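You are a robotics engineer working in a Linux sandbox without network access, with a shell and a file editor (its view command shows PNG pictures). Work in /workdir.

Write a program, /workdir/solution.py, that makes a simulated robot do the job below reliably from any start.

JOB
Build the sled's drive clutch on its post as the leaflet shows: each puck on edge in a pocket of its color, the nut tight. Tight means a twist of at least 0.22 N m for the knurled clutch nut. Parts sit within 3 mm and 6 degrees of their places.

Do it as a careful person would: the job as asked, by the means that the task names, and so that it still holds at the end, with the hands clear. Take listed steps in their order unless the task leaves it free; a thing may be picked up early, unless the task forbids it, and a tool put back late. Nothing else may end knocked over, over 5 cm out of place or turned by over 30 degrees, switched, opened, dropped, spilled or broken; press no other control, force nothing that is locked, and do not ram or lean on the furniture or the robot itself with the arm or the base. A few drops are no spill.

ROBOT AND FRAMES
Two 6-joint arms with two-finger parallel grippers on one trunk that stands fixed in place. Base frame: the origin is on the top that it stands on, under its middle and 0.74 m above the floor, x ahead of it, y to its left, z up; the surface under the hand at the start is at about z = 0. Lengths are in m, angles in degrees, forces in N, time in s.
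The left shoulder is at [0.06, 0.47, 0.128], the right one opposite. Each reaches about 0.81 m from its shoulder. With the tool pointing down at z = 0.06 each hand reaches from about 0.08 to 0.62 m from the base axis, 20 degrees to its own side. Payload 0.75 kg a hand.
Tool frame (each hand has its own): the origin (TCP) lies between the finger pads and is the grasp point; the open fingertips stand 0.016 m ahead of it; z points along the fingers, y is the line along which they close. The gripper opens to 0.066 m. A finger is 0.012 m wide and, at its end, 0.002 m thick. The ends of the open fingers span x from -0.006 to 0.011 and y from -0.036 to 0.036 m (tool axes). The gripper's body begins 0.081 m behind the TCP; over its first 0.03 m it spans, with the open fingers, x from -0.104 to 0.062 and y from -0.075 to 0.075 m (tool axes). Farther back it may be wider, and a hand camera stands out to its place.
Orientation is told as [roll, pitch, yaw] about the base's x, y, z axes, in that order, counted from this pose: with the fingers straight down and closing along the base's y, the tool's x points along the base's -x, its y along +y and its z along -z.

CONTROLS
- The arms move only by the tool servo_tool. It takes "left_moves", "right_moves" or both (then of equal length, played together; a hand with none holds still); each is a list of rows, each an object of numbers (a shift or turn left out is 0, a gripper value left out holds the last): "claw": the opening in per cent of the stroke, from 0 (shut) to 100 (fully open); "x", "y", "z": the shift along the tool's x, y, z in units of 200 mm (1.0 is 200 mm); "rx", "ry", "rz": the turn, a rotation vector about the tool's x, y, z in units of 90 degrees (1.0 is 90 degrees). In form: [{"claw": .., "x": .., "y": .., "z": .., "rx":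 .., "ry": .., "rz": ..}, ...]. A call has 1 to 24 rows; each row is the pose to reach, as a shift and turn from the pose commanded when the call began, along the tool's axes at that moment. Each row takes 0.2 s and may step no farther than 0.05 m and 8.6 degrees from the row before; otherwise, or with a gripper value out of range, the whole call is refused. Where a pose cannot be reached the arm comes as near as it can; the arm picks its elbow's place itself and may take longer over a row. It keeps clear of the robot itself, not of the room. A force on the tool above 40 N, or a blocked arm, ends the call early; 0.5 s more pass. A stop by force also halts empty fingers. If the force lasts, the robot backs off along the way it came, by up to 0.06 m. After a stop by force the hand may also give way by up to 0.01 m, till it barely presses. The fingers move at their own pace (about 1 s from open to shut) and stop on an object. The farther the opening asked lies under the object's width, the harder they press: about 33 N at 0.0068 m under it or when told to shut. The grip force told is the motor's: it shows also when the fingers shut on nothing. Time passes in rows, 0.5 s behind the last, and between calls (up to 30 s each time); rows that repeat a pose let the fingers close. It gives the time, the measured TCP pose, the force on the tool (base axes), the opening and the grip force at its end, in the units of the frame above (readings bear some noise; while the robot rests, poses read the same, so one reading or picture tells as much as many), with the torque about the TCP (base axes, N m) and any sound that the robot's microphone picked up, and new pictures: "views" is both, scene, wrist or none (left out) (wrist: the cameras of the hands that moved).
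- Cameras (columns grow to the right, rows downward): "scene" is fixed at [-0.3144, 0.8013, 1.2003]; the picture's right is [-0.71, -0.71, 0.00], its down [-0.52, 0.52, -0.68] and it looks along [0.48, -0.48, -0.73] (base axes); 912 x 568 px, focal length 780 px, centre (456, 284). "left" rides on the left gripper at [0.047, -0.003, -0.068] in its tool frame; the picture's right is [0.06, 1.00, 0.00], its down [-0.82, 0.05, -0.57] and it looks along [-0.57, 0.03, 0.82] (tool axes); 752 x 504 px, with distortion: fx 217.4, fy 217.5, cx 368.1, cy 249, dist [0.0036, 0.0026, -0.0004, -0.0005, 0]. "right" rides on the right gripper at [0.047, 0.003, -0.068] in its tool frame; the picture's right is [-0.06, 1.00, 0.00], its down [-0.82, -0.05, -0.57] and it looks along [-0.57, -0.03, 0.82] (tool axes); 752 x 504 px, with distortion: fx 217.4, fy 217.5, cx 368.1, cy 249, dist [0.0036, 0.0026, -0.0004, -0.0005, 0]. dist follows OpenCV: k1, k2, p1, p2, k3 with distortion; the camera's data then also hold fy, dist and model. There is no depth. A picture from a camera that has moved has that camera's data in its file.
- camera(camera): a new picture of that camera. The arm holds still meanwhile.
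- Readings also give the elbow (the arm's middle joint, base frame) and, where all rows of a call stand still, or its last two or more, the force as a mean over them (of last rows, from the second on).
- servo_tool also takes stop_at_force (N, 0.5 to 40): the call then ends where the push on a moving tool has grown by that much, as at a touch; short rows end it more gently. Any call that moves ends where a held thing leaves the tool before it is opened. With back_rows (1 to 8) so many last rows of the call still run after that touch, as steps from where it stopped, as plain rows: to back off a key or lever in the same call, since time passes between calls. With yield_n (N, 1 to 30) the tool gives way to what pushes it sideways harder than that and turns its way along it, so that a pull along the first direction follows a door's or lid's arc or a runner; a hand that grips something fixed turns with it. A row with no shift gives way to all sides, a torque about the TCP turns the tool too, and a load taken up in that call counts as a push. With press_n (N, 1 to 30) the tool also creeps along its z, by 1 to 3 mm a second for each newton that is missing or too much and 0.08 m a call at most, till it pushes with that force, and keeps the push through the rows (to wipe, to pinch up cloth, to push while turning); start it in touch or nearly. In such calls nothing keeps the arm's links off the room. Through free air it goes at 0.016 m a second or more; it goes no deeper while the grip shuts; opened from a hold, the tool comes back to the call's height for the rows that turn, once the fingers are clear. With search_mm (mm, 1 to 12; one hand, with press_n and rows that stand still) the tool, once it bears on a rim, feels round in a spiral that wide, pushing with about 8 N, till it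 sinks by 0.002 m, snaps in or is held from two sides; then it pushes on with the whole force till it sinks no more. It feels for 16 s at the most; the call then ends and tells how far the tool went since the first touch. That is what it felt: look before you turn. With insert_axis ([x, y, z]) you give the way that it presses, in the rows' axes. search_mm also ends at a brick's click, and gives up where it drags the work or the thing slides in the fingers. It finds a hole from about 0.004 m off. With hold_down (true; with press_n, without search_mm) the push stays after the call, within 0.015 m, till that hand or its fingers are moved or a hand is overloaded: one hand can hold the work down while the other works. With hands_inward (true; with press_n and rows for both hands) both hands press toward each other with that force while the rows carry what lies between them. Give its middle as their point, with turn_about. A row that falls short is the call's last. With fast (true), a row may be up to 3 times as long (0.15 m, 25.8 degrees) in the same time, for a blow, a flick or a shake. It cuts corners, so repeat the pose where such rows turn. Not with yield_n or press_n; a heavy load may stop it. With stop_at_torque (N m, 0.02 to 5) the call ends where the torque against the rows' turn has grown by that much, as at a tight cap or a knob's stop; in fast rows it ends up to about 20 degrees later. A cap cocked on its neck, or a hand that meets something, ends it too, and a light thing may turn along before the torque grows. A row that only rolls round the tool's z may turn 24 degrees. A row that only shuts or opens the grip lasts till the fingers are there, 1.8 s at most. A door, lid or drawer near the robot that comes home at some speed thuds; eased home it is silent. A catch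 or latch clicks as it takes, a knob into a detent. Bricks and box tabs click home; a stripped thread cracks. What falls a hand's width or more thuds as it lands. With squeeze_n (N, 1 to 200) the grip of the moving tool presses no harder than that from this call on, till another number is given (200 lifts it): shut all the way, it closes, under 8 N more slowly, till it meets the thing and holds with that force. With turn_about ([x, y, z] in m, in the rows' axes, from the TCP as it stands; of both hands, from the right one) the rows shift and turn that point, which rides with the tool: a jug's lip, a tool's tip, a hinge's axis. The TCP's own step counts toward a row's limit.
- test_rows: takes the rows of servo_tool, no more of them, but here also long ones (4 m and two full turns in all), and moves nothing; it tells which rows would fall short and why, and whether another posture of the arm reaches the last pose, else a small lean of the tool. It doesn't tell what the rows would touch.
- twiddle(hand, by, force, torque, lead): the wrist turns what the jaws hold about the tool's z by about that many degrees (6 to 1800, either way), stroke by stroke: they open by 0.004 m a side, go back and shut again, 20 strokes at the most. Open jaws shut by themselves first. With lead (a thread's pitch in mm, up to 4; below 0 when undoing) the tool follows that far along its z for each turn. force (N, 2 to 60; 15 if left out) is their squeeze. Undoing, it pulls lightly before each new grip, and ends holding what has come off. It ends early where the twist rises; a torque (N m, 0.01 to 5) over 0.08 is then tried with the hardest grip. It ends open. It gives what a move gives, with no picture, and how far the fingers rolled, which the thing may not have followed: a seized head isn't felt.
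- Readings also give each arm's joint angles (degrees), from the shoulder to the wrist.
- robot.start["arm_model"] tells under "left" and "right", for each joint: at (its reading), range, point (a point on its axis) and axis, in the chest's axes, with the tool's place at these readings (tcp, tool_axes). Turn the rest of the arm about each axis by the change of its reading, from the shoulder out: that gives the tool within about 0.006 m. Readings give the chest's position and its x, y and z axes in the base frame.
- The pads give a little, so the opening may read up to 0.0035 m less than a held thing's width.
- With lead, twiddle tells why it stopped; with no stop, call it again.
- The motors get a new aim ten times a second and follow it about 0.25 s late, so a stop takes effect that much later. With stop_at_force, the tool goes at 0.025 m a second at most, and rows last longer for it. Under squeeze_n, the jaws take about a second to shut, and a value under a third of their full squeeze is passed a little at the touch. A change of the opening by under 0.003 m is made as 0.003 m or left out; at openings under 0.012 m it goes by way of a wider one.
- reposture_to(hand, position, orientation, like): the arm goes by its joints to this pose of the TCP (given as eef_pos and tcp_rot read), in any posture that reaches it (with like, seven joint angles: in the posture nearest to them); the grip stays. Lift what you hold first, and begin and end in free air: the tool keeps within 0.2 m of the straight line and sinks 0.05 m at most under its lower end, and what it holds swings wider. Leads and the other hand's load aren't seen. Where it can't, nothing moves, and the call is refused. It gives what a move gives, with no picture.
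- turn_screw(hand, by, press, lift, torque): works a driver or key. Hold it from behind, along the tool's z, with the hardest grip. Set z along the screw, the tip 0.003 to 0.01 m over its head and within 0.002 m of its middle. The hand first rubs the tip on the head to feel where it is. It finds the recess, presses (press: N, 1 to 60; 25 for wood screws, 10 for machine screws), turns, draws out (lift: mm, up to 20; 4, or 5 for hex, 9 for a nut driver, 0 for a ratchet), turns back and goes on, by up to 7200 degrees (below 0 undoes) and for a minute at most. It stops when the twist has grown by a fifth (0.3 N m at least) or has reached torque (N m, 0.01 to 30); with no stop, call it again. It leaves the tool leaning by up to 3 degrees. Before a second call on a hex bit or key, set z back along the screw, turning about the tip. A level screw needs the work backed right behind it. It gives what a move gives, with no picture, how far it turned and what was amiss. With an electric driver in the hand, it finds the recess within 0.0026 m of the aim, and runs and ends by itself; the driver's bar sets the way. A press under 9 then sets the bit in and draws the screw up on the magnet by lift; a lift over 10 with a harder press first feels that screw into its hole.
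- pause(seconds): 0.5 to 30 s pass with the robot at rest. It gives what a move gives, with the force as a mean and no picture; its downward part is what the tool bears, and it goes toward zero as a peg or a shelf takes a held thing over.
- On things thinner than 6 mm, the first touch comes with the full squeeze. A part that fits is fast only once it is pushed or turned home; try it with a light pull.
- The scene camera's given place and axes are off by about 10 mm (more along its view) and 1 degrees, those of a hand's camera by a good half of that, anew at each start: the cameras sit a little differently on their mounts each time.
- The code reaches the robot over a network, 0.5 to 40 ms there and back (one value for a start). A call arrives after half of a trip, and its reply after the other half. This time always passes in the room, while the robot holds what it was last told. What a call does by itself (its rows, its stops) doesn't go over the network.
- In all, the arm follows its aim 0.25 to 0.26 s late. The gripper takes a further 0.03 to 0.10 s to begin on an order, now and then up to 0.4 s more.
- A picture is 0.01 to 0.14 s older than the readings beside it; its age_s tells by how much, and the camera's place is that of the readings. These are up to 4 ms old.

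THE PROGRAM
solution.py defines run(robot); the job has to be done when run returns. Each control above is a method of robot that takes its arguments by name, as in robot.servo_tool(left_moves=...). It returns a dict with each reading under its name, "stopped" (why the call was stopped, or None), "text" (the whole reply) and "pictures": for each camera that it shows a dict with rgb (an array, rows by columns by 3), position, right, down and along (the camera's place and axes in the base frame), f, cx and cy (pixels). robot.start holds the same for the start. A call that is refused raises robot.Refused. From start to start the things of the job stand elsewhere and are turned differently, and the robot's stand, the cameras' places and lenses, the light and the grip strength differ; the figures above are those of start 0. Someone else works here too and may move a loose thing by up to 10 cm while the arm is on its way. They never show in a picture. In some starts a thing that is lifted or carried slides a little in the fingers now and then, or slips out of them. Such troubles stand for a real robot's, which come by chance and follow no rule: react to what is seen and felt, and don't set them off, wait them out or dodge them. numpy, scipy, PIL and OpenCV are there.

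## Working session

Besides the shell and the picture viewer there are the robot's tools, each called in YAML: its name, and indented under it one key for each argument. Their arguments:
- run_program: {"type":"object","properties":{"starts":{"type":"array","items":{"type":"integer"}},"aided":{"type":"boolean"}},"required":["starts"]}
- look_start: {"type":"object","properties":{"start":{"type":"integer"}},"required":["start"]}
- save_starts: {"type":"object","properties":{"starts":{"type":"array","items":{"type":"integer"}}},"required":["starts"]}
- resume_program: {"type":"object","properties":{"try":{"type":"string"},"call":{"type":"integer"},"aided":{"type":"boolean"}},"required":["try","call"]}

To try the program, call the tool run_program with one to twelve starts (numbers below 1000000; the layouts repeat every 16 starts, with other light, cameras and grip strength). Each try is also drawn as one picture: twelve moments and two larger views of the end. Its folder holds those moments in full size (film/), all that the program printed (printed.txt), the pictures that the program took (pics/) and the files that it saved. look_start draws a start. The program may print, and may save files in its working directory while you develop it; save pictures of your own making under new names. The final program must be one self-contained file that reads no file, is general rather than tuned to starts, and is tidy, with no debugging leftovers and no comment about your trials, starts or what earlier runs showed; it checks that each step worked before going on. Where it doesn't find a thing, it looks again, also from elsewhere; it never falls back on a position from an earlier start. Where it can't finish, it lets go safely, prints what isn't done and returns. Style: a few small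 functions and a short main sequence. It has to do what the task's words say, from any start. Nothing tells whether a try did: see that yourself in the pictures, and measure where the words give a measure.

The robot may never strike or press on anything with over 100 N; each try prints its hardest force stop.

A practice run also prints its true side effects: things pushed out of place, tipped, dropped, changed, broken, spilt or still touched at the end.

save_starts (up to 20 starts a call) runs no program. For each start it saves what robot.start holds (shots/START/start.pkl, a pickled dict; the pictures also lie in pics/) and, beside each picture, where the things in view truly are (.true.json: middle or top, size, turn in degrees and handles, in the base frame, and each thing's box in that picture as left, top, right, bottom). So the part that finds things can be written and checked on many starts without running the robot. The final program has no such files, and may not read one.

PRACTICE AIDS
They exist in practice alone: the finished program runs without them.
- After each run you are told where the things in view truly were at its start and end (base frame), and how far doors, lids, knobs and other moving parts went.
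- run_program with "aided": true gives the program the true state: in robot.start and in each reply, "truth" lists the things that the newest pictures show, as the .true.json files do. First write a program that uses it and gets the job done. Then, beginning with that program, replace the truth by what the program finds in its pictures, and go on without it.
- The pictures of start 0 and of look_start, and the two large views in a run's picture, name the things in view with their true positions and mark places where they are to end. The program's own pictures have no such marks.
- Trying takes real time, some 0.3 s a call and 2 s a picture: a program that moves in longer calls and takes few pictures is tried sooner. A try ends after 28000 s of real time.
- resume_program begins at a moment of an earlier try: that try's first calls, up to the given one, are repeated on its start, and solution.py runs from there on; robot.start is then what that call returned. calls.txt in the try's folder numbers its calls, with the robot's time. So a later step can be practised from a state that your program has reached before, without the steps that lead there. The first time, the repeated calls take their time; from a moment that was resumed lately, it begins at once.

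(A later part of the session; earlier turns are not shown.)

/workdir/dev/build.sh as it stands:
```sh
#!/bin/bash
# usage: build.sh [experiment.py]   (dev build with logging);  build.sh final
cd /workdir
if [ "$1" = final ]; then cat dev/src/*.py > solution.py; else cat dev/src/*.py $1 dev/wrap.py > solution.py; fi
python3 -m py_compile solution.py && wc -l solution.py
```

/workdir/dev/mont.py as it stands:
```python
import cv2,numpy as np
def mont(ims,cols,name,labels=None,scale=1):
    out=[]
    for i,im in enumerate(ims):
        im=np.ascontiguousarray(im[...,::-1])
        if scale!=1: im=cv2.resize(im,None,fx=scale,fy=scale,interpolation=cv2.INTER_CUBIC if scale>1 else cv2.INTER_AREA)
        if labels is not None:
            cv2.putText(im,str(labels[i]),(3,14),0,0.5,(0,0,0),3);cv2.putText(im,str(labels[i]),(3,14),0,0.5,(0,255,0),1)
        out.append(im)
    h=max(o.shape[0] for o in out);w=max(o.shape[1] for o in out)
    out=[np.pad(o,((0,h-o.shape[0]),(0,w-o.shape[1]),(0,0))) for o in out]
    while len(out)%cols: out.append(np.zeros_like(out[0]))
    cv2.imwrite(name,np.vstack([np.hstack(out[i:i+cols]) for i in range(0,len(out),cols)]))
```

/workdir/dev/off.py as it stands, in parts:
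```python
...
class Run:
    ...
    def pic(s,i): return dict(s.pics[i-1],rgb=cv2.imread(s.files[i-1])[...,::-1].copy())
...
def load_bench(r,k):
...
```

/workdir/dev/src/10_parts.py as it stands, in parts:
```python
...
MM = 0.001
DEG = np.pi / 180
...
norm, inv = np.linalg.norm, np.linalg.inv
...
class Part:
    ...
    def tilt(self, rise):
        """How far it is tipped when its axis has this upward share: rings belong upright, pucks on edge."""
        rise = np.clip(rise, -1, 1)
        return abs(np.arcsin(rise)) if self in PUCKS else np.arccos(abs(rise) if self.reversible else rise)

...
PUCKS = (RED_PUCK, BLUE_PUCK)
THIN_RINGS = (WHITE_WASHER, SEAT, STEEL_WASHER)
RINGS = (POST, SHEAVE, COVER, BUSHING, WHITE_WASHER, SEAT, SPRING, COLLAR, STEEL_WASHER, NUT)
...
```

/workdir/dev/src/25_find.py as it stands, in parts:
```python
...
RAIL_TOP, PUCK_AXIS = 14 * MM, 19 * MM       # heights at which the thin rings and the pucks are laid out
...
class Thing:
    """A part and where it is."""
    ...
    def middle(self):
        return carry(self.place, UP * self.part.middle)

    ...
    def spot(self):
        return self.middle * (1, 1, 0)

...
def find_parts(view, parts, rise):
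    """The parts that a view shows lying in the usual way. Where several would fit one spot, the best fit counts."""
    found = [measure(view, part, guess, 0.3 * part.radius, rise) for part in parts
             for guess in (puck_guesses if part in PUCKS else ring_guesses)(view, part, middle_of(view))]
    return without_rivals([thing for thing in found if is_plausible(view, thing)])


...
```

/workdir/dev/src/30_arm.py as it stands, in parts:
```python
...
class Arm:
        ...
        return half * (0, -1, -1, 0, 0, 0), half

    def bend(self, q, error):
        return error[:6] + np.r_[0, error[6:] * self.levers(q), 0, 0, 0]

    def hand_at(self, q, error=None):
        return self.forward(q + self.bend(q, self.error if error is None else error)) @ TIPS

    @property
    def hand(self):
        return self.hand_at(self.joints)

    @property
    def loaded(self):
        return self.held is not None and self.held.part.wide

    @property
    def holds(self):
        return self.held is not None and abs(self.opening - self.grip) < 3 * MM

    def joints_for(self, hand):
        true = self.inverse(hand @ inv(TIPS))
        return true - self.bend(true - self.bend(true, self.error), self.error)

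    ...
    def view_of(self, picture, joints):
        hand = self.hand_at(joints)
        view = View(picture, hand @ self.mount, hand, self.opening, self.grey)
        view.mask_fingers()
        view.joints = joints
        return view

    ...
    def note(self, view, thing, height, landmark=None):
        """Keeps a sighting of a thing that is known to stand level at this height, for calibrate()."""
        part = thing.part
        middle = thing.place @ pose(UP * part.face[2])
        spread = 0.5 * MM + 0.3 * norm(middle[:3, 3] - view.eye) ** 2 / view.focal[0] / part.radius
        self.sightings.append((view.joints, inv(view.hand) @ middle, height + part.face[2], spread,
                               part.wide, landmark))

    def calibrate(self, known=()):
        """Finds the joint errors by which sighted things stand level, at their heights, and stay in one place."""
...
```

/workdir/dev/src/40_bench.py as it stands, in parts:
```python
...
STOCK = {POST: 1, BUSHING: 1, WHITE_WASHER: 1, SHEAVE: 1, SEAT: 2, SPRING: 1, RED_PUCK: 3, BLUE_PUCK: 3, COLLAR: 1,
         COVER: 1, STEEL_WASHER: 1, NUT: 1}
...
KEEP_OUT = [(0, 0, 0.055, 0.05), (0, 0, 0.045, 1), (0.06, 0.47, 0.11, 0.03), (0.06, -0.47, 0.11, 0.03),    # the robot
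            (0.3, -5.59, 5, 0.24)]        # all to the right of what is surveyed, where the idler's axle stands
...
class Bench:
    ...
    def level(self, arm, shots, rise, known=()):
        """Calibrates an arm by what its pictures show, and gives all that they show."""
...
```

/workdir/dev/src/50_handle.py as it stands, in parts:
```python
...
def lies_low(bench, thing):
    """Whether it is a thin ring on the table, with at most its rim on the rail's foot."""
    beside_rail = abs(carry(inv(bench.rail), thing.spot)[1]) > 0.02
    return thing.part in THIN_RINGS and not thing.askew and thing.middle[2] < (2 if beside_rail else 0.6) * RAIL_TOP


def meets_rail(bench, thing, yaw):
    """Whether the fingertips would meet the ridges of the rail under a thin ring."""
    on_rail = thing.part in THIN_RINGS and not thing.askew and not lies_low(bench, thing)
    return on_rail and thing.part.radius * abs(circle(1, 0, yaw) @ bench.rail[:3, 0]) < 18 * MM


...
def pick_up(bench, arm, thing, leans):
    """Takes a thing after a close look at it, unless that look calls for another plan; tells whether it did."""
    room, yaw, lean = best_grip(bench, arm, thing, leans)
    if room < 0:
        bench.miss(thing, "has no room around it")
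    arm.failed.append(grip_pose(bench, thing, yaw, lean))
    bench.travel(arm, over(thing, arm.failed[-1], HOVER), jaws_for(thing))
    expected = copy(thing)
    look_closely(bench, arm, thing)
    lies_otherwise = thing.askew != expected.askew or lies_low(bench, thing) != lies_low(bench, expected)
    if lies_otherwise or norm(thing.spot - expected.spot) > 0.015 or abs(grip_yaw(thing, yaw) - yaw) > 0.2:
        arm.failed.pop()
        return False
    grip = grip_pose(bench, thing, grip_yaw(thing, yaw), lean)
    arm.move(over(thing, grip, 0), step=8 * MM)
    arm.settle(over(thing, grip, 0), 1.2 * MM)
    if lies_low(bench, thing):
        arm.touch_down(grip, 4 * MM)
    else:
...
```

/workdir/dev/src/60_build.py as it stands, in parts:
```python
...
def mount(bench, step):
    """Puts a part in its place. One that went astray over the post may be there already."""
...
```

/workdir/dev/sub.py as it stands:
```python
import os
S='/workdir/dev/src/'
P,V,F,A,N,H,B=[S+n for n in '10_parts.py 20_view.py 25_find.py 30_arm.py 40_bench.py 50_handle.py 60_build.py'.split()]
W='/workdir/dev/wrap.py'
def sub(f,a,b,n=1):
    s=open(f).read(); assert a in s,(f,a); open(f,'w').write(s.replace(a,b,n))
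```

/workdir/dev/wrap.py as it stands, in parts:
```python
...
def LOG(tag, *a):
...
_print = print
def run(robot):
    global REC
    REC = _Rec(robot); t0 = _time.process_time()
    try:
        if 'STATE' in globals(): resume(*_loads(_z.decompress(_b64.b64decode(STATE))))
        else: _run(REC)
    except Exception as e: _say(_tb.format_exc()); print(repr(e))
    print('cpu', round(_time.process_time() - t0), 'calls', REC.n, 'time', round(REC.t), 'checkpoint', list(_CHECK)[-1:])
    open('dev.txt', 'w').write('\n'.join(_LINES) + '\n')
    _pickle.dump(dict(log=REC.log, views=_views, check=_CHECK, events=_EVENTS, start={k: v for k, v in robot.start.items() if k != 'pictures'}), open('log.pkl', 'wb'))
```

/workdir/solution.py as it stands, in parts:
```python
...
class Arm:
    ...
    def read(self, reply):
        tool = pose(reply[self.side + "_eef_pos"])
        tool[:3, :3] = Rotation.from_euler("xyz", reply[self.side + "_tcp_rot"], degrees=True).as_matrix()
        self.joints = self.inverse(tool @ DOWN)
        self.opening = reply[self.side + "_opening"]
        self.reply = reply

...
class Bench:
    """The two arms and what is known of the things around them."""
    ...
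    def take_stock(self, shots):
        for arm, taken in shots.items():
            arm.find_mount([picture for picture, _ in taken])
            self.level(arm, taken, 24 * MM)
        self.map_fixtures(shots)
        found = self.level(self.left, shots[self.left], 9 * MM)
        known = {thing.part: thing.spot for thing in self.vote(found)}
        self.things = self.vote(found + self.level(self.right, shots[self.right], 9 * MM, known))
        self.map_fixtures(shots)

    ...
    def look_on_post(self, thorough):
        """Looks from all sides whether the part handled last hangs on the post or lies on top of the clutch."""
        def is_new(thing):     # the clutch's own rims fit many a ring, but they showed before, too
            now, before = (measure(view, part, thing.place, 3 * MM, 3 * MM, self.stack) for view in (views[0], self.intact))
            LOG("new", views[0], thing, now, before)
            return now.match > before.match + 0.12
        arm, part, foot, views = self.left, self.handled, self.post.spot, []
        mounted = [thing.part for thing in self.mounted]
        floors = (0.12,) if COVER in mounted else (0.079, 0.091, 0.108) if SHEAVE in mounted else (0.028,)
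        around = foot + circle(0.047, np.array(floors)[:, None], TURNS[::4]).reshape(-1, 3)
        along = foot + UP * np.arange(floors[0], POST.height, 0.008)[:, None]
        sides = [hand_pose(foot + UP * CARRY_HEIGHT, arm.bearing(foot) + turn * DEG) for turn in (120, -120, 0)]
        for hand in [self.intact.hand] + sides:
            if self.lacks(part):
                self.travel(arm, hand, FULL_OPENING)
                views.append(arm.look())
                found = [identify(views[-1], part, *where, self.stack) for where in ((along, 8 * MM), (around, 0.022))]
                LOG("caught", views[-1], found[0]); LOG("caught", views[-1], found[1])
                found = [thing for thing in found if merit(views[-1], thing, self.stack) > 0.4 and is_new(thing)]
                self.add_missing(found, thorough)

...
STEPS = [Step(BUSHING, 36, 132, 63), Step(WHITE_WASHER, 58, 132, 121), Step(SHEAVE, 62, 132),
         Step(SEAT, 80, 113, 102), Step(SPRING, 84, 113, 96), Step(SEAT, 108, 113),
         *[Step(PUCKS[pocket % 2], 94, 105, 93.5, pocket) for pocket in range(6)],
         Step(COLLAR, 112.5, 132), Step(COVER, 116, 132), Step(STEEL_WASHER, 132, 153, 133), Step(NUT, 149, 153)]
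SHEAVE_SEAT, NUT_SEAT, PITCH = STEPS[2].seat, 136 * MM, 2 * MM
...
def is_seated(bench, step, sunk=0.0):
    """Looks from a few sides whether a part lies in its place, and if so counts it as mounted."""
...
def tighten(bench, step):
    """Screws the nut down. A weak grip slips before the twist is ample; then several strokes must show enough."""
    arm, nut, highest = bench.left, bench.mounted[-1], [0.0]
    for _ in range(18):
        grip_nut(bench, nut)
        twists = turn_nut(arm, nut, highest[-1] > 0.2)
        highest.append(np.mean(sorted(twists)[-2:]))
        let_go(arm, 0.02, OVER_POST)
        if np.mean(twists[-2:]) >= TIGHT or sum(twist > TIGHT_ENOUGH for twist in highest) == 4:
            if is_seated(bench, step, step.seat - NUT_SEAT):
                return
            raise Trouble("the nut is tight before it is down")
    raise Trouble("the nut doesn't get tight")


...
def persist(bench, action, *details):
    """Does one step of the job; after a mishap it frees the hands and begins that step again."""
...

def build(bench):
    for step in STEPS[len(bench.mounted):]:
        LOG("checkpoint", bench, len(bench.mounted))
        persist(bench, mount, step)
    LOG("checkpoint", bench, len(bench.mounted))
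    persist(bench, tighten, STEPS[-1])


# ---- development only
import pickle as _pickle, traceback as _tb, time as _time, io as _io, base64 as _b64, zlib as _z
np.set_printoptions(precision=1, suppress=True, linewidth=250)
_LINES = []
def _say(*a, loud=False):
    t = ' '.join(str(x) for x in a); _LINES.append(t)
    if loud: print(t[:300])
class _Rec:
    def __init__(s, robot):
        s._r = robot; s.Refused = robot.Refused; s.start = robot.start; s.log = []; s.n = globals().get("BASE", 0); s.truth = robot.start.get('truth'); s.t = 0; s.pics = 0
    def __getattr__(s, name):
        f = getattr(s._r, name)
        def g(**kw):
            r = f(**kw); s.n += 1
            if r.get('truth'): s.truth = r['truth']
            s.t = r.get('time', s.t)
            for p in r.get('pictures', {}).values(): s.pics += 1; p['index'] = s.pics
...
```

View /workdir/v/ev.png

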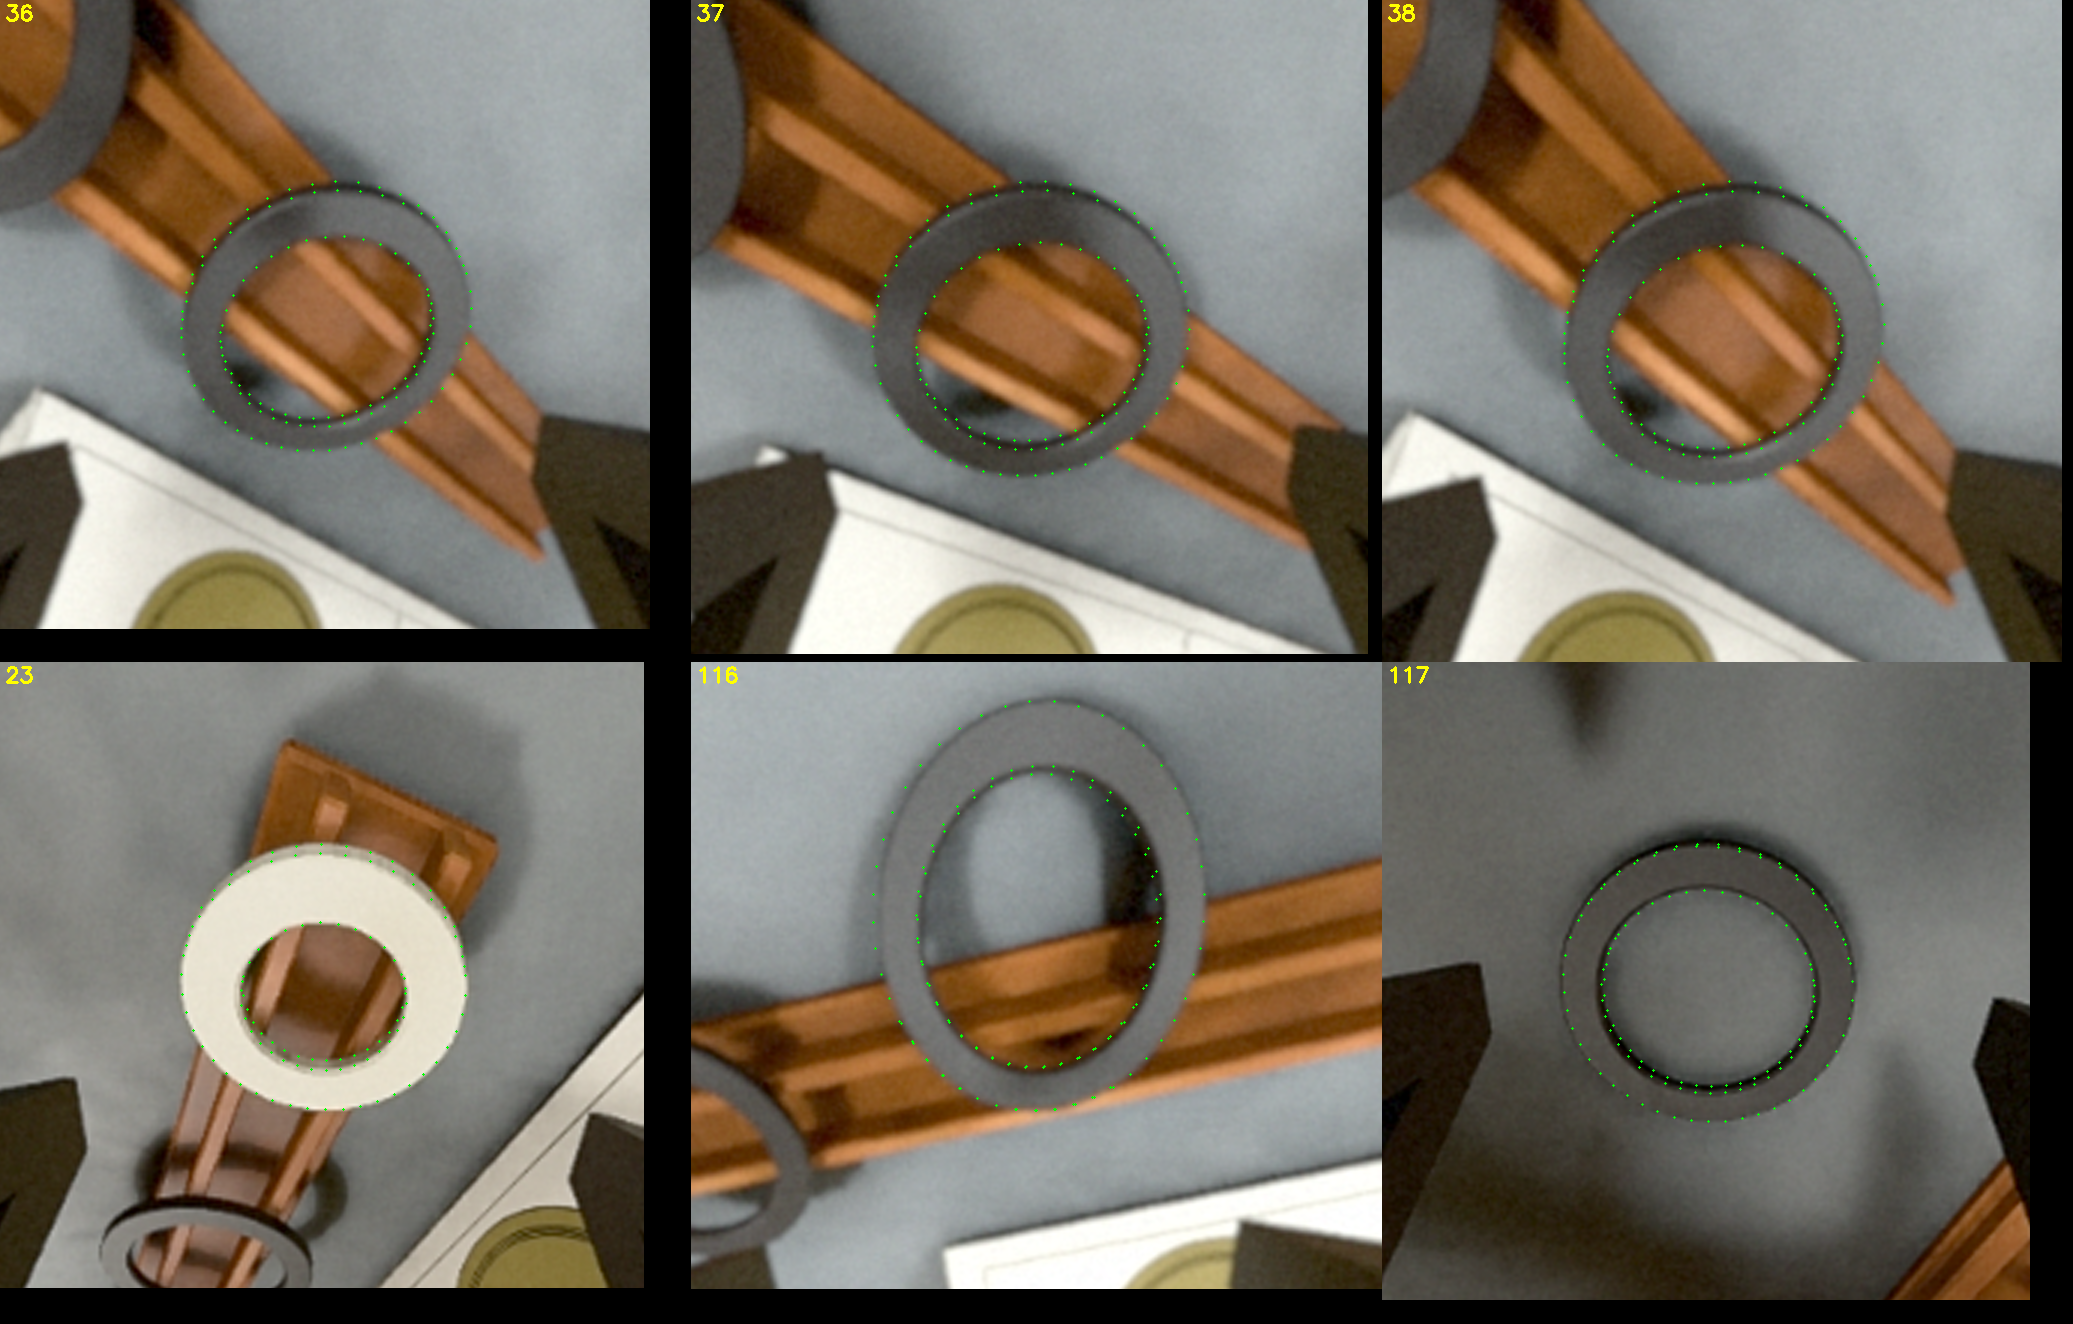

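```bash
cd /workdir/dev; grep -E "^\s*(seen|aside|gripped)" ../runs/047_start3032/dev.txt | awk '/seen/{l=$0;next} /gripped right/{print l; print $0} /aside right/{print}' | cut -c1-130 | head -40; python - <<'E'
from off import *
for d in sorted(glob.glob('/workdir/runs/04[57]_*')):
    r=Run(d);b=load_bench(r,0);print(d[-4:],b.right.error/DEG,len(b.right.sightings),'|',b.left.error/DEG)
E
```

```text
  seen #116 black spring seat [494.8 -19.7   9.3] tilt 40 m0.53 TRUE [493 -26] z-2 tilt22
  gripped right [ 2.3 -0.   1.8] open 52.4 tipz 12.0 lean 30 F33
  aside right [210.   20.    0.9] got [210.   21.7  -3.3] [-0.6 -5.  -0.7]
  seen #129 black spring seat [ 515.8 -100.1    7.3] tilt 6 m0.62 TRUE [ 515 -105] z14 tilt0
  gripped right [-1.9 -0.2 -1.4] open 52.1 tipz 5.6 lean 10 F33
  aside right [210.  20.   1.] got [210.4  22.2  -3.6] [-0.6 -0.2 -1. ]
  seen #149 blue puck [ 311.3 -148.6   12.4] tilt 86 m0.71 TRUE [ 305 -147] z19 tilt90
  gripped right [0.4 0.  3.7] open 14.8 tipz 16.2 lean 0 F32
  aside right [120.    5.   18.2] got [120.5   5.3   8. ] [-1.1 -2.8 -1.6]
  seen #154 red puck [ 310.6 -101.    10.9] tilt 91 m0.73 TRUE [305 -99] z19 tilt90
  gripped right [-1.   0.   1.5] open 14.8 tipz 12.4 lean 0 F33
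  aside right [120.    5.   15.3] got [119.9   5.5   5. ] [ 0.  -2.6 -0.7]
  seen #160 blue puck [ 311.9 -197.6   11.9] tilt 86 m0.70 TRUE [ 305 -195] z19 tilt90
  gripped right [0.3 0.  3.6] open 14.8 tipz 15.5 lean 0 F32
  aside right [120.    5.   17.9] got [119.8   4.9   6.2] [-0.6 -0.6 -0.4]
  seen #177 steel washer [ 517.3 -171.     6.5] tilt 2 m0.74 TRUE [ 515 -175] z14 tilt0
  gripped right [-0.1 -0.  -0.9] open 42.3 tipz 5.6 lean 0 F33
3012 [-0.35 -0.06 -0.24  1.38 -0.76  0.7   0.03 -0.05] 12 | [-0.    0.52 -0.49  0.18 -0.54 -0.55 -0.03 -0.16]
3013 [ 0.49 -0.38  0.25 -2.81 -0.1  -3.62 -0.16  0.05] 13 | [ 0.01  1.09 -0.69 -0.78  1.67 -0.73 -0.46 -0.12]
3014 [ 0.19  0.61 -0.   -3.85 -0.59 -2.72 -0.24  0.  ] 14 | [ 0.   -0.12 -0.19  2.   -3.08  2.32  0.12 -0.08]
3015 [-0.56 -0.37 -0.78  2.26 -0.34  3.68  0.19 -0.16] 13 | [-0.    0.02 -0.22 -2.18 -2.03  4.09  0.06 -0.07]
3016 [-0.88 -0.8  -0.53  4.51  0.23  2.06  0.16 -0.11] 15 | [ 0.    0.87 -1.03 -1.98 -0.32 -4.73 -0.19 -0.23]
3017 [ 0.53  0.62 -0.39 -2.29 -0.39 -1.67 -0.09 -0.08] 22 | [-0.   -0.08 -0.04  2.39 -0.1   0.89  0.17 -0.05]
3018 [ 0.01 -0.15 -0.    0.21  0.14 -0.53  0.01 -0.  ] 10 | [ 0.   -0.11 -0.24 -0.68 -1.61  0.61  0.17 -0.08]
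3019 [ 0.35  0.3  -0.33 -3.36 -0.63  1.36 -0.1  -0.07] 21 | [-0.    0.11 -0.36 -1.49  0.08  2.22 -0.01 -0.14]
3020 [-0.16 -0.04 -0.06 -1.46 -0.02  0.03 -0.03 -0.01] 19 | [-0.    0.18 -0.38 -0.28  0.08 -0.24 -0.12 -0.09]
3021 [-0.98 -0.84  0.52  0.43  1.34  2.35  0.05  0.11] 25 | [ 0.   -0.13 -0.26 -0.98 -0.77  0.9   0.13 -0.06]
3022 [-0.23 -0.48 -0.09 -0.05  0.37  0.25 -0.1  -0.02] 8 | [-0.   -0.55  0.1  -2.68 -0.48 -1.69  0.21  0.02]
3023 [-0.07 -0.55 -0.17  0.88  0.27  0.38  0.14 -0.04] 13 | [ 0.    0.41 -0.62 -4.37 -2.44 -3.63 -0.04 -0.15]
3024 [ 0.46 -0.05  0.29 -2.53 -0.08 -2.17 -0.13  0.06] 16 | [-0.    0.04 -0.23  1.7   1.34 -1.95  0.15 -0.08]
3025 [ 2.01 -0.32 -0.6  -2.94 -1.08 -3.02  0.12 -0.12] 14 | [ 0.    0.1  -0.24 -2.61  2.26 -1.1  -0.18 -0.07]
3026 [-0.28 -0.43 -0.09 -0.91  0.03 -0.6  -0.07 -0.02] 19 | [ 0.    0.41 -0.65 -1.66 -0.61  1.52 -0.01 -0.16]
3027 [-0.04 -0.11  0.61 -0.    1.04 -1.   -0.02  0.12] 15 | [ 0.   -0.05 -0.25  2.7   1.28  0.22  0.16 -0.08]
3028 [-0.2  -0.15 -0.24  1.24 -1.11  0.75  0.01 -0.05] 17 | [ 0.   -0.09 -0.27  0.31 -0.65 -0.91  0.21 -0.1 ]
3029 [ 0.6  -0.51  0.18 -2.81  0.03 -3.75 -0.22  0.04] 13 | [-0.    0.35 -0.22 -0.74  1.39 -0.7  -0.23 -0.06]
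3030 [ 0.31  0.53 -0.09 -4.11 -0.6  -2.61 -0.11 -0.02] 13 | [ 0.    0.38 -0.48  1.98 -2.96  2.6  -0.05 -0.13]
3031 [-0.6  -0.52 -0.26  2.27 -0.4   4.24  0.03 -0.06] 14 | [ 0.    0.37 -0.29 -2.24 -2.15  4.09 -0.16 -0.1 ]
3032 [ 0.4   0.23 -0.27  1.59 -0.67 -0.06  0.07 -0.06] 4 | [ 0.    0.21 -0.68 -1.92 -0.56 -4.69  0.07 -0.17]
3033 [ 0.43  0.52 -0.48 -2.46 -0.4  -1.52 -0.06 -0.1 ] 21 | [-0.    0.22 -0.4   2.43  0.04  1.07  0.2  -0.14]
3034 [ 0.08 -0.04 -0.01 -0.03  0.1  -0.58 -0.03 -0.  ] 12 | [-0.    1.07 -0.68 -0.84 -1.45  0.77 -0.34 -0.16]
3035 [ 0.03  0.22 -0.3  -2.87 -0.55  1.3  -0.09 -0.06] 19 | [ 0.   -0.14 -0.24 -1.42  0.07  2.06  0.11 -0.08]
```

```bash
cd /workdir/dev; cat stock1.py; cat > stock2.py <<'E'
from off import *
import off
for d in sys.argv[1:]:
    r=Run('/workdir/runs/'+d);start=dict(r.start,pictures=pickle.load(open('/workdir/shots/0/start.pkl','rb'))['pictures'])
    b=load_bench(r,0);arm=b.right
    vs=[];[vs.append(v) for v in r.views if v['side']=='right' and v['index'] not in [w['index'] for w in vs]];vs=vs[:5]
    shots=[(r.pic(v['index']),v['joints']) for v in vs];arm.opening=vs[0]['opening'];arm.error=np.zeros(8)
    print(d,'mount',arm.mount[:3,3]*1000)
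    for rise in (24,9,9,9):
        f=b.level(arm,shots,rise*MM)
        print(rise,len(arm.sightings),arm.error/DEG);print('    ',[(t.part.name[:9],round(t.match,2),np.round(t.place[:3,3]*1000).astype(int).tolist()) for t in f if t.part in RINGS])
E
python stock2.py 047_start3032 045_start3016
```

```text
from off import *
from det5 import arms_of
def bench_of(d):
    r=Run(d);b=Bench.__new__(Bench);A=arms_of(r)
    b.left,b.right=A[0][0],A[1][0];b.things=[];b.mounted=[];b.missed=[];b.fixtures=np.array(KEEP_OUT);b.rail=np.pi/2
    for a,_ in A: a.find_mount=lambda p:None
    return r,b,dict(A)
def plot(b,r=None):
    im=np.full((800,1400,3),255,np.uint8)
    P=lambda x,y:(int(700-y*1000),int(800-x*1000))
    for x,y,rad,top in b.fixtures: cv2.circle(im,P(x,y),int(rad*1000),(0,0,255) if abs(top-.045)>1e-6 else (200,150,0),1)
    for x,y,rad,top in b.wood: cv2.circle(im,P(x,y),int(rad*1000),(0,120,200),1)
    for t in b.things: cv2.circle(im,P(*t.spot[:2]),int(t.part.radius*1000),(0,0,0),2);cv2.putText(im,t.part.name.split()[-1],P(*t.spot[:2]),0,.4,(0,0,0))
    return im
if __name__=='__main__':
    r,b,shots=bench_of(sys.argv[1]);b.take_stock(shots);b.find_rail()
    print('front',b.front,'rail',b.rail[:2,[0,3]].T,[a.error/DEG for a in (b.left,b.right)])
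    for t in b.things: print(t.part.name,t.middle*1000,round(t.match,2))
    cv2.imwrite('/workdir/v/map.png',plot(b))
    pickle.dump(dict(fixtures=b.fixtures,wood=b.wood,front=b.front,rail=b.rail,things=[(t.part.name,t.place,t.match) for t in b.things],err=[b.left.error,b.right.error]),open('/tmp/benchX.pkl','wb'))
047_start3032 mount [ 36.78   2.35 -88.91]
24 5 [-0.   -0.   -0.51  1.92 -0.67  0.21  0.28 -0.11]
     [('clutch nu', 0.47, [474, -14, 8]), ('clutch nu', 0.4, [496, -200, 13]), ('white thr', 0.37, [477, -78, 24]), ('white thr', 0.37, [487, -141, 27]), ('white thr', 0.7, [514, 44, 14]), ('steel was', 0.7, [536, -177, 19]), ('black spr', 0.49, [533, -107, 14]), ('clutch nu', 0.47, [419, 8, 12]), ('stepped c', 0.42, [535, -30, 0]), ('steel was', 0.76, [544, -171, 20]), ('black spr', 0.46, [541, -100, 15]), ('bronze bu', 0.42, [208, 106, -15]), ('bronze bu', 0.39, [243, 184, 17]), ('clutch sp', 0.33, [529, -24, 1]), ('bronze bu', 0.63, [210, 125, -12]), ('clutch nu', 0.53, [149, 60, -11])]
9 4 [-0.    0.13 -0.    0.8  -0.38  0.3   0.04 -0.  ]
     [('steel was', 0.44, [508, -200, 2]), ('white thr', 0.4, [492, -78, 0]), ('white thr', 0.38, [494, -139, 4]), ('steel was', 0.67, [540, -187, 18]), ('white thr', 0.65, [517, 34, 9]), ('black spr', 0.47, [535, -117, 13]), ('white thr', 0.4, [421, 0, 12]), ('steel was', 0.71, [549, -182, 20]), ('clutch nu', 0.55, [534, 49, -5]), ('black spr', 0.46, [544, -110, 15]), ('stepped c', 0.35, [214, 89, -8]), ('bronze bu', 0.35, [240, 190, -9]), ('bronze bu', 0.45, [214, 110, -13]), ('clutch nu', 0.43, [154, 45, -9])]
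9 4 [-0.    0.16  0.04  0.59 -0.27  0.27  0.05  0.01]
     [('clutch nu', 0.42, [470, -28, -4]), ('clutch nu', 0.39, [495, -210, 0]), ('white thr', 0.37, [475, -90, 12]), ('white thr', 0.35, [487, -149, 13]), ('steel was', 0.66, [541, -189, 17]), ('white thr', 0.62, [515, 30, 11]), ('black spr', 0.46, [535, -119, 13]), ('clutch nu', 0.43, [424, -3, 3]), ('clutch sp', 0.35, [529, -48, -3]), ('steel was', 0.66, [552, -184, 18]), ('clutch nu', 0.52, [531, 45, -3]), ('black spr', 0.46, [545, -112, 15]), ('bronze bu', 0.38, [248, 178, 0]), ('clutch sp', 0.34, [534, -36, -1]), ('bronze bu', 0.4, [211, 95, -3]), ('clutch nu', 0.36, [154, 40, -4])]
9 3 [-0.    0.2   0.09  0.52 -0.19  0.27  0.06  0.02]
     [('clutch nu', 0.4, [468, -32, -3]), ('clutch nu', 0.39, [494, -211, 0]), ('white thr', 0.37, [473, -93, 12]), ('white thr', 0.35, [485, -152, 13]), ('steel was', 0.65, [540, -191, 16]), ('white thr', 0.62, [514, 28, 11]), ('black spr', 0.46, [535, -120, 12]), ('clutch nu', 0.43, [423, -5, 3]), ('steel was', 0.66, [552, -185, 17]), ('clutch nu', 0.5, [530, 44, -4]), ('black spr', 0.46, [544, -113, 14]), ('bronze bu', 0.39, [247, 175, 0]), ('bronze bu', 0.39, [211, 93, -3]), ('clutch nu', 0.35, [154, 37, -4])]
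045_start3016 mount [ 39.44  -1.22 -81.32]
24 12 [-0.07 -0.27 -0.52  3.95 -0.4   2.95  0.06 -0.11]
     [('steel was', 0.66, [515, -176, 13]), ('white thr', 0.46, [482, -80, 47]), ('white thr', 0.45, [501, -126, 31]), ('clutch nu', 0.44, [484, -3, 27]), ('steel was', 0.84, [526, -173, 18]), ('white thr', 0.76, [520, 58, 12]), ('black spr', 0.64, [528, -100, 10]), ('black spr', 0.57, [521, -27, 16]), ('stepped c', 0.48, [425, 38, -2]), ('steel was', 0.78, [530, -175, 19]), ('white thr', 0.77, [521, 56, 14]), ('black spr', 0.64, [533, -103, 9]), ('black spr', 0.47, [530, -26, 10]), ('bronze bu', 0.46, [207, 120, -6]), ('bronze bu', 0.39, [246, 196, 26]), ('bronze bu', 0.78, [210, 129, -9]), ('clutch nu', 0.59, [146, 63, -1]), ('steel was', 0.69, [516, -181, 11]), ('white thr', 0.52, [389, -31, 34])]
9 15 [-0.   -0.27 -0.7   4.98 -0.49  1.61  0.05 -0.14]
     [('steel was', 0.66, [512, -166, 14]), ('black spr', 0.55, [509, -97, 11]), ('white thr', 0.48, [501, -35, 20]), ('steel was', 0.84, [523, -163, 16]), ('white thr', 0.77, [510, 67, 14]), ('black spr', 0.65, [520, -91, 14]), ('black spr', 0.58, [515, -17, 15]), ('stepped c', 0.52, [416, 45, 0]), ('steel was', 0.77, [527, -163, 16]), ('white thr', 0.77, [511, 69, 15]), ('bronze bu', 0.72, [195, 130, -6]), ('black spr', 0.6, [525, -90, 11]), ('black spr', 0.51, [519, -15, 14]), ('bronze bu', 0.75, [195, 134, -3]), ('clutch nu', 0.59, [133, 69, 2]), ('steel was', 0.68, [510, -166, 15])]
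9 15 [-0.   -0.29 -0.79  5.36 -0.58  1.39  0.08 -0.16]
     [('steel was', 0.68, [512, -162, 15]), ('black spr', 0.58, [511, -90, 10]), ('bronze bu', 0.39, [496, -30, 2]), ('steel was', 0.84, [522, -160, 16]), ('white thr', 0.78, [508, 71, 14]), ('black spr', 0.63, [518, -88, 14]), ('black spr', 0.58, [514, -13, 15]), ('stepped c', 0.54, [415, 49, 0]), ('white thr', 0.79, [510, 73, 15]), ('steel was', 0.78, [525, -159, 16]), ('bronze bu', 0.78, [192, 134, -6]), ('black spr', 0.6, [522, -87, 12]), ('black spr', 0.52, [517, -11, 15]), ('bronze bu', 0.77, [192, 138, -2]), ('clutch nu', 0.6, [130, 73, 1]), ('steel was', 0.73, [514, -160, 14])]
9 15 [-0.   -0.31 -0.84  5.49 -0.62  1.29  0.1  -0.16]
     [('steel was', 0.68, [513, -160, 15]), ('black spr', 0.59, [512, -87, 10]), ('bronze bu', 0.39, [497, -26, 2]), ('steel was', 0.84, [522, -158, 16]), ('white thr', 0.78, [508, 73, 15]), ('black spr', 0.64, [518, -87, 14]), ('black spr', 0.58, [514, -12, 15]), ('stepped c', 0.55, [414, 51, -1]), ('white thr', 0.79, [510, 75, 15]), ('bronze bu', 0.79, [191, 135, -5]), ('steel was', 0.79, [524, -157, 16]), ('black spr', 0.59, [522, -85, 12]), ('black spr', 0.53, [517, -10, 14]), ('bronze bu', 0.78, [191, 140, -2]), ('clutch nu', 0.61, [130, 75, 0]), ('steel was', 0.74, [515, -157, 13])]
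```

```bash
cd /workdir/dev; cat > stock3.py <<'E'
from off import *
import off,time
P={p.name:p for p in RINGS+PUCKS}
def level(b,arm,shots,rise,thr,known=(),pucks=None):
    arm.sightings=[]
    for shot in shots:
        view=arm.view_of(*shot)
        for t in filter(b.is_on_table,find_parts(view,RINGS+PUCKS*(rise<.01 if pucks is None else pucks),rise)):
            if t.match>thr and t.part in RINGS: arm.note(view,t,RAIL_TOP*(t.part in THIN_RINGS),STOCK[t.part]==1 and t.part)
    arm.calibrate(known)
def score(r,arm):
    o=[]
    for tag,i,n,pl in r.d['events']:
        v=r.by.get(i)
        if tag!='seen' or v['side']!=arm.side or not v['truth']: continue
        p=arm.hand_at(v['joints'])@inv(v['hand'])@pl;t=Thing(P[n],p)
        T=[x for x in v['truth'] if all(w in x['name'] for w in n.split()) and norm(np.array(x['centre'][:2])-t.spot[:2])<.025]
        if T and (T[0]['tilt']<2 or P[n] in PUCKS):
            o.append(((t.middle[2]-T[0]['centre'][2])*1000,0 if P[n] in PUCKS else P[n].tilt(p[2,2])/DEG,norm(t.spot[:2]-T[0]['centre'][:2])*1000))
    o=np.array(o);return np.r_[np.median(abs(o[:,0])),np.percentile(o[:,1],85),np.median(o[:,2])] if len(o) else np.zeros(3)
out=[]
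for d in sorted(glob.glob('/workdir/runs/04[457]_*'))[int(sys.argv[1])::2]:
    r=Run(d);b=load_bench(r,0);arm=b.right
    vs=[];[vs.append(v) for v in r.views if v['side']=='right' and v['index'] not in [w['index'] for w in vs]];vs=vs[:5]
    shots=[(r.pic(v['index']),v['joints']) for v in vs];arm.opening=vs[0]['opening']
    known={t.part:t.spot for t in b.things if STOCK[t.part]==1 and t.spot[1]>-.05}
    row=[score(r,arm)];fx=b.fixtures
    for var in ([(24,.5),(24,.5),(9,.5)],[(24,.45),(9,.45)],[(24,.45),(24,.45),(9,.45)]):
        arm.error=np.zeros(8)
        for k,(rise,thr) in enumerate(var):
            b.fixtures=fx if rise<10 else np.array(KEEP_OUT)
            level(b,arm,shots,rise*MM,thr,known if rise<10 else ())
        row.append(score(r,arm))
    print(d[-4:],*['%4.1f %4.1f %4.1f |'%tuple(x) for x in row],flush=True)
E
time (python stock3.py 0 > /tmp/s0 & python stock3.py 1 > /tmp/s1; wait); cat /tmp/s0 /tmp/s1 | sort
```

```text
Still running in the background as job /tmp/bash_jobs.1000/508438678629 (pid 12509).
```

```bash
cd /workdir/dev; python - <<'E'
from sub import *
sub(H,'(2 if beside_rail else 0.6) * RAIL_TOP','(2 if beside_rail else 0.4) * RAIL_TOP')
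sub(H,'''    lies_otherwise = thing.askew != expected.askew or lies_low(bench, thing) != lies_low(bench, expected)
''','''    tipped = abs(thing.tilt - expected.tilt) > 5 * DEG and thing.askew != expected.askew
    lies_otherwise = tipped or meets_rail(bench, thing, yaw)
''')
sub(F,'''    @property
    def askew(self):
        return self.part.tilt(self.place[2, 2]) > (25 if self.part in PUCKS else 8) * DEG
''','''    @property
    def tilt(self):
        return self.part.tilt(self.place[2, 2])

    @property
    def askew(self):
        return self.tilt > (25 if self.part in PUCKS else 8) * DEG
''')
E
```

```text
(no output)
```

```bash
cat /tmp/s0 /tmp/s1 | sort
```

```text
3000  1.8  3.7  6.4 |  1.0  2.0  7.4 |  3.8  4.0  9.3 |  2.7  3.7  8.8 |
3001  1.0  1.4  5.4 |  0.8  1.3  4.7 |  0.9  1.3  4.3 |  0.7  1.3  4.2 |
3002  1.9  1.2  1.6 |  2.4  1.2  1.4 |  2.2  1.2  1.3 |  2.4  1.2  1.4 |
3003  3.1  1.9 11.6 |  3.1  2.0 11.9 |  3.6  2.6 12.1 |  3.4  2.5 11.9 |
3004  1.0  1.4  5.5 |  0.9  1.5  5.0 |  1.0  1.4  5.2 |  0.9  1.5  5.0 |
3005  1.4  1.5  4.5 |  1.3  1.4  3.7 |  1.3  1.4  3.2 |  1.3  1.4  3.7 |
3006  6.9  1.4  5.7 |  7.3  1.3  5.6 |  6.9  1.4  5.7 |  7.3  1.3  5.6 |
3007  3.4  2.4  1.9 |  3.6  2.4  1.7 |  3.1  2.3  1.5 |  3.8  2.4  1.8 |
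3008  5.2  0.6  3.1 |  5.1  0.6  2.9 |  5.2  0.6  3.8 |  5.2  0.6  2.9 |
3009  4.8  1.6  3.4 |  4.4  1.5  4.9 |  4.3  1.7  3.5 |  4.5  1.7  5.1 |
3010  3.1  1.2  7.0 |  3.2  1.2  7.0 |  3.2  1.1  6.9 |  3.2  1.2  7.0 |
3011  2.9  1.5  5.3 |  3.1  1.4  5.8 |  2.9  1.5  5.3 |  3.1  1.4  5.8 |
3012  1.3  1.0  6.2 |  1.2  1.0  6.4 |  1.0  1.1  6.2 |  1.0  1.1  6.3 |
3013  3.4  1.2  8.3 |  1.9  1.1  8.9 |  2.7  1.0  7.7 |  1.9  1.1  8.9 |
3014  1.3  1.6  9.6 |  1.3  1.7  9.4 |  1.1  1.7 10.4 |  1.8  1.1  8.0 |
3015  2.0  1.9  7.8 |  2.6  2.1  6.7 |  2.3  1.8  5.8 |  3.0  1.8  6.2 |
3016  3.3  1.9  5.6 |  4.7  1.8  4.9 |  3.4  1.9  6.6 |  5.0  1.8  5.0 |
3017  0.9  1.8  4.4 |  0.8  1.6  3.5 |  1.3  1.6  3.5 |  1.2  1.6  3.4 |
3018  1.0  1.4  1.4 |  0.7  1.4  1.3 |  1.0  1.4  1.4 |  0.7  1.4  1.3 |
3019  1.9  1.4  8.6 |  1.9  1.4  9.0 |  1.6  1.4 10.1 |  1.9  1.4  9.0 |
3020  1.9  0.7  7.1 |  1.1  0.7  6.3 |  1.2  0.8  7.3 |  3.3  0.9  5.6 |
3021  1.6  1.2  5.1 |  1.6  1.2  4.8 |  1.6  1.2  4.8 |  1.6  1.2  4.8 |
3022  5.3  1.0  5.7 |  8.1  1.1  6.5 |  3.8  1.3  5.8 |  4.3  1.3  5.9 |
3023  2.3  2.2  1.5 |  2.2  2.2  2.0 |  2.0  2.2  2.1 |  2.2  2.2  2.0 |
3024  0.9  2.0  3.7 |  1.0  1.9  3.3 |  1.1  2.0  3.5 |  1.0  1.9  3.3 |
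3025  3.3  1.8  4.5 |  3.5  2.0  4.6 |  2.9  1.9  4.4 |  3.5  2.0  4.6 |
3026  2.7  0.8  6.9 |  2.8  0.9  6.7 |  2.8  0.9  6.8 |  2.8  0.9  6.7 |
3027  2.9  1.7  5.7 |  3.1  1.6  5.9 |  2.9  1.7  5.7 |  3.1  1.6  5.9 |
3028  1.1  1.4  6.1 |  1.0  1.5  6.4 |  0.6  1.5  6.8 |  1.1  1.5  6.5 |
3029  2.4  1.3  7.7 |  1.8  1.3  8.1 |  1.9  1.3  8.7 |  2.2  1.4  7.4 |
3030  1.0  1.6  9.2 |  0.6  1.7  9.1 |  1.3  1.3 10.0 |  1.2  1.4 10.0 |
```

```bash
cat /tmp/s0 /tmp/s1 | sort | tail -5
```

```text
3031  2.0  1.3  5.8 |  2.1  1.2  6.3 |  1.0  1.2  5.6 |  1.8  1.1  6.2 |
3032  7.1  7.5  7.1 |  0.3  4.8  8.3 |  9.5  7.7  7.9 |  5.1  7.2 16.3 |
3033  0.4  1.5  5.8 |  0.4  1.3  4.0 |  0.7  1.4  4.0 |  0.5  1.3  4.1 |
3034  0.7  1.2  1.6 |  0.8  1.2  1.6 |  0.7  1.2  1.6 |  0.8  1.2  1.6 |
3035  3.1  1.5  8.7 |  3.3  1.6  9.0 |  3.0  1.6  9.7 |  2.7  1.5  9.9 |
```

```bash
cd /workdir/dev; python - <<'E'
from sub import *
sub(N,'''            self.level(arm, taken, 24 * MM)
''','''            for _ in range(2):
                self.level(arm, taken, 24 * MM)
''')
sub(N,'''                LOG("caught", views[-1], found[0]); LOG("caught", views[-1], found[1])
''','''                LOG("caught", views[-1], found[0])
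                LOG("caught", views[-1], found[1])
''')
sub(B,'''    """Screws the nut down. A weak grip slips before the twist is ample; then several strokes must show enough."""''',
'''    """Screws the nut down and gives the twist. A weak grip slips early; then several strokes must show enough."""''')
sub(B,'''            if is_seated(bench, step, step.seat - NUT_SEAT):
                return
''','''            if is_seated(bench, step, step.seat - NUT_SEAT):
                return max(highest)
''')
s=open(B).read();i=s.index('def run(robot):')
s=s[:i]+'''def build(bench):
    for step in STEPS[len(bench.mounted):]:
        LOG("checkpoint", bench, len(bench.mounted))
        persist(bench, mount, step)
    LOG("checkpoint", bench, len(bench.mounted))
    twist = persist(bench, tighten, STEPS[-1])
    print(f"The clutch is built; its nut took a twist of {twist:.2f} N m, as read at the wrist.")


def run(robot):
    bench = Bench(robot)
    try:
        for action in (Bench.survey, study_post, clear_around_post):
            persist(bench, action)
        build(bench)
    except Exception as trouble:      # whatever ends the job, the hands let go safely
        undone = [step.part.name for step in STEPS[len(bench.mounted):]] + ["tightening the nut"]
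        print(f"Stopped: {trouble!r}. Not done: {', '.join(undone)}.")
        LOG("trace", _tb.format_exc())
        with suppress(Trouble):
            persist(bench, free_hands)
    with suppress(Trouble):
        persist(bench, withdraw)
'''
open(B,'w').write(s)
open('build.sh','w').write('''#!/bin/bash
# usage: build.sh [experiment.py]   (dev build with logging);  build.sh final
cd /workdir
if [ "$1" = final ]; then cat dev/src/*.py | grep -v -E '^\\s*LOG\\(.*\\)$' > solution.py; else cat dev/src/*.py $1 dev/wrap.py > solution.py; fi
python3 -m py_compile solution.py && wc -l solution.py
''')
E
./build.sh final; cd ..; grep -c LOG solution.py; python -m pyflakes solution.py 2>&1 | head; awk 'length>120{print FILENAME":"FNR": "length}' solution.py; python - <<'E'
import ast,re,collections
s=open('/workdir/solution.py').read();t=ast.parse(s)
names=collections.Counter(re.findall(r'[A-Za-z_]\w*',s))
for n in ast.walk(t):
    if isinstance(n,(ast.FunctionDef,ast.ClassDef)) and names[n.name]<2: print('unused',n.name)
    if isinstance(n,ast.FunctionDef):
        st={x.id for x in ast.walk(n) if isinstance(x,ast.Name) and isinstance(x.ctx,ast.Store)}|{a.arg for a in n.args.args}
        ld={x.id for x in ast.walk(n) if isinstance(x,ast.Name) and isinstance(x.ctx,ast.Load)}
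        if st-ld-{'_','self'}: print('unused in',n.name,st-ld-{'_','self'})
for n in t.body:
    if isinstance(n,ast.Assign):
        for x in ast.walk(n):
            if isinstance(x,ast.Name) and isinstance(x.ctx,ast.Store) and names[x.id]<2: print('unused const',x.id)
print(max((n.end_lineno-n.lineno+1,n.name) for n in ast.walk(t) if isinstance(n,ast.FunctionDef)))
E
```

```text
1631 solution.py
0
python3.13: No module named pyflakes
solution.py:149: 121
solution.py:509: 121
solution.py:540: 123
solution.py:626: 123
solution.py:1028: 124
solution.py:1366: 125
solution.py:1376: 121
solution.py:1409: 130
solution.py:1484: 124
solution.py:1543: 122
unused run
(29, 'pick_up')
```

```bash
cd /workdir; awk 'length>120{print FNR": "$0}' solution.py
```

```text
149: POCKET = np.array([(29.3, -11.65, 16.5), (65.5, 11.65, 28.6)]) * MM    # a box in the sheave; red ones at 0, 120, 240 deg
509:     return Thing(part, *fit(view, part.outline, guess, pose(thing.middle), [0.02, 0.02, rise / 3, tipping, tipping, 0.2],
540:             if thing.match > 0.47 and is_free(thing.spot, 0) and is_plausible(view, thing) and not is_side_on(view, thing)]
626:         return np.vstack([np.linspace(wrist, self.shoulder + upper, 16), self.shoulder + np.linspace(upper, upper / 2, 8)])
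1028:             now, before = (measure(view, part, thing.place, 3 * MM, 3 * MM, self.stack) for view in (views[0], self.intact))
1366:     place, match = fit(view, outline, guess, raised(guess, height), [doubt] * 3 + [doubt * 2] * 2 + [3 * DEG], shift, covers)
1376:     for turn, lean, back in ((0, 20, 0.01), (-130, 0, 0.02), (-60, 15, 0.01), (60, 15, 0.01), (130, 0, 0.02), (0, 0, 0)):
1409:     for height, beyond, doubt in ((OVER_POST, 0.03 * (is_ring and not step.part.wide), 6 * MM), (step.rim + 6 * MM, 0, 1.5 * MM)):
1484:     return shows and norm((seen.place - seat)[:3, 3]) < 3.5 * MM and angle_between(seen.place[:3, 2], seat[:3, 2]) < 9 * DEG
1543:     arm.move(raised(arm.hand, OVER_POST + 5 * MM - arm.hand[2, 3]), raised(hand, OVER_POST + 5 * MM - height), claw=0.058)
```

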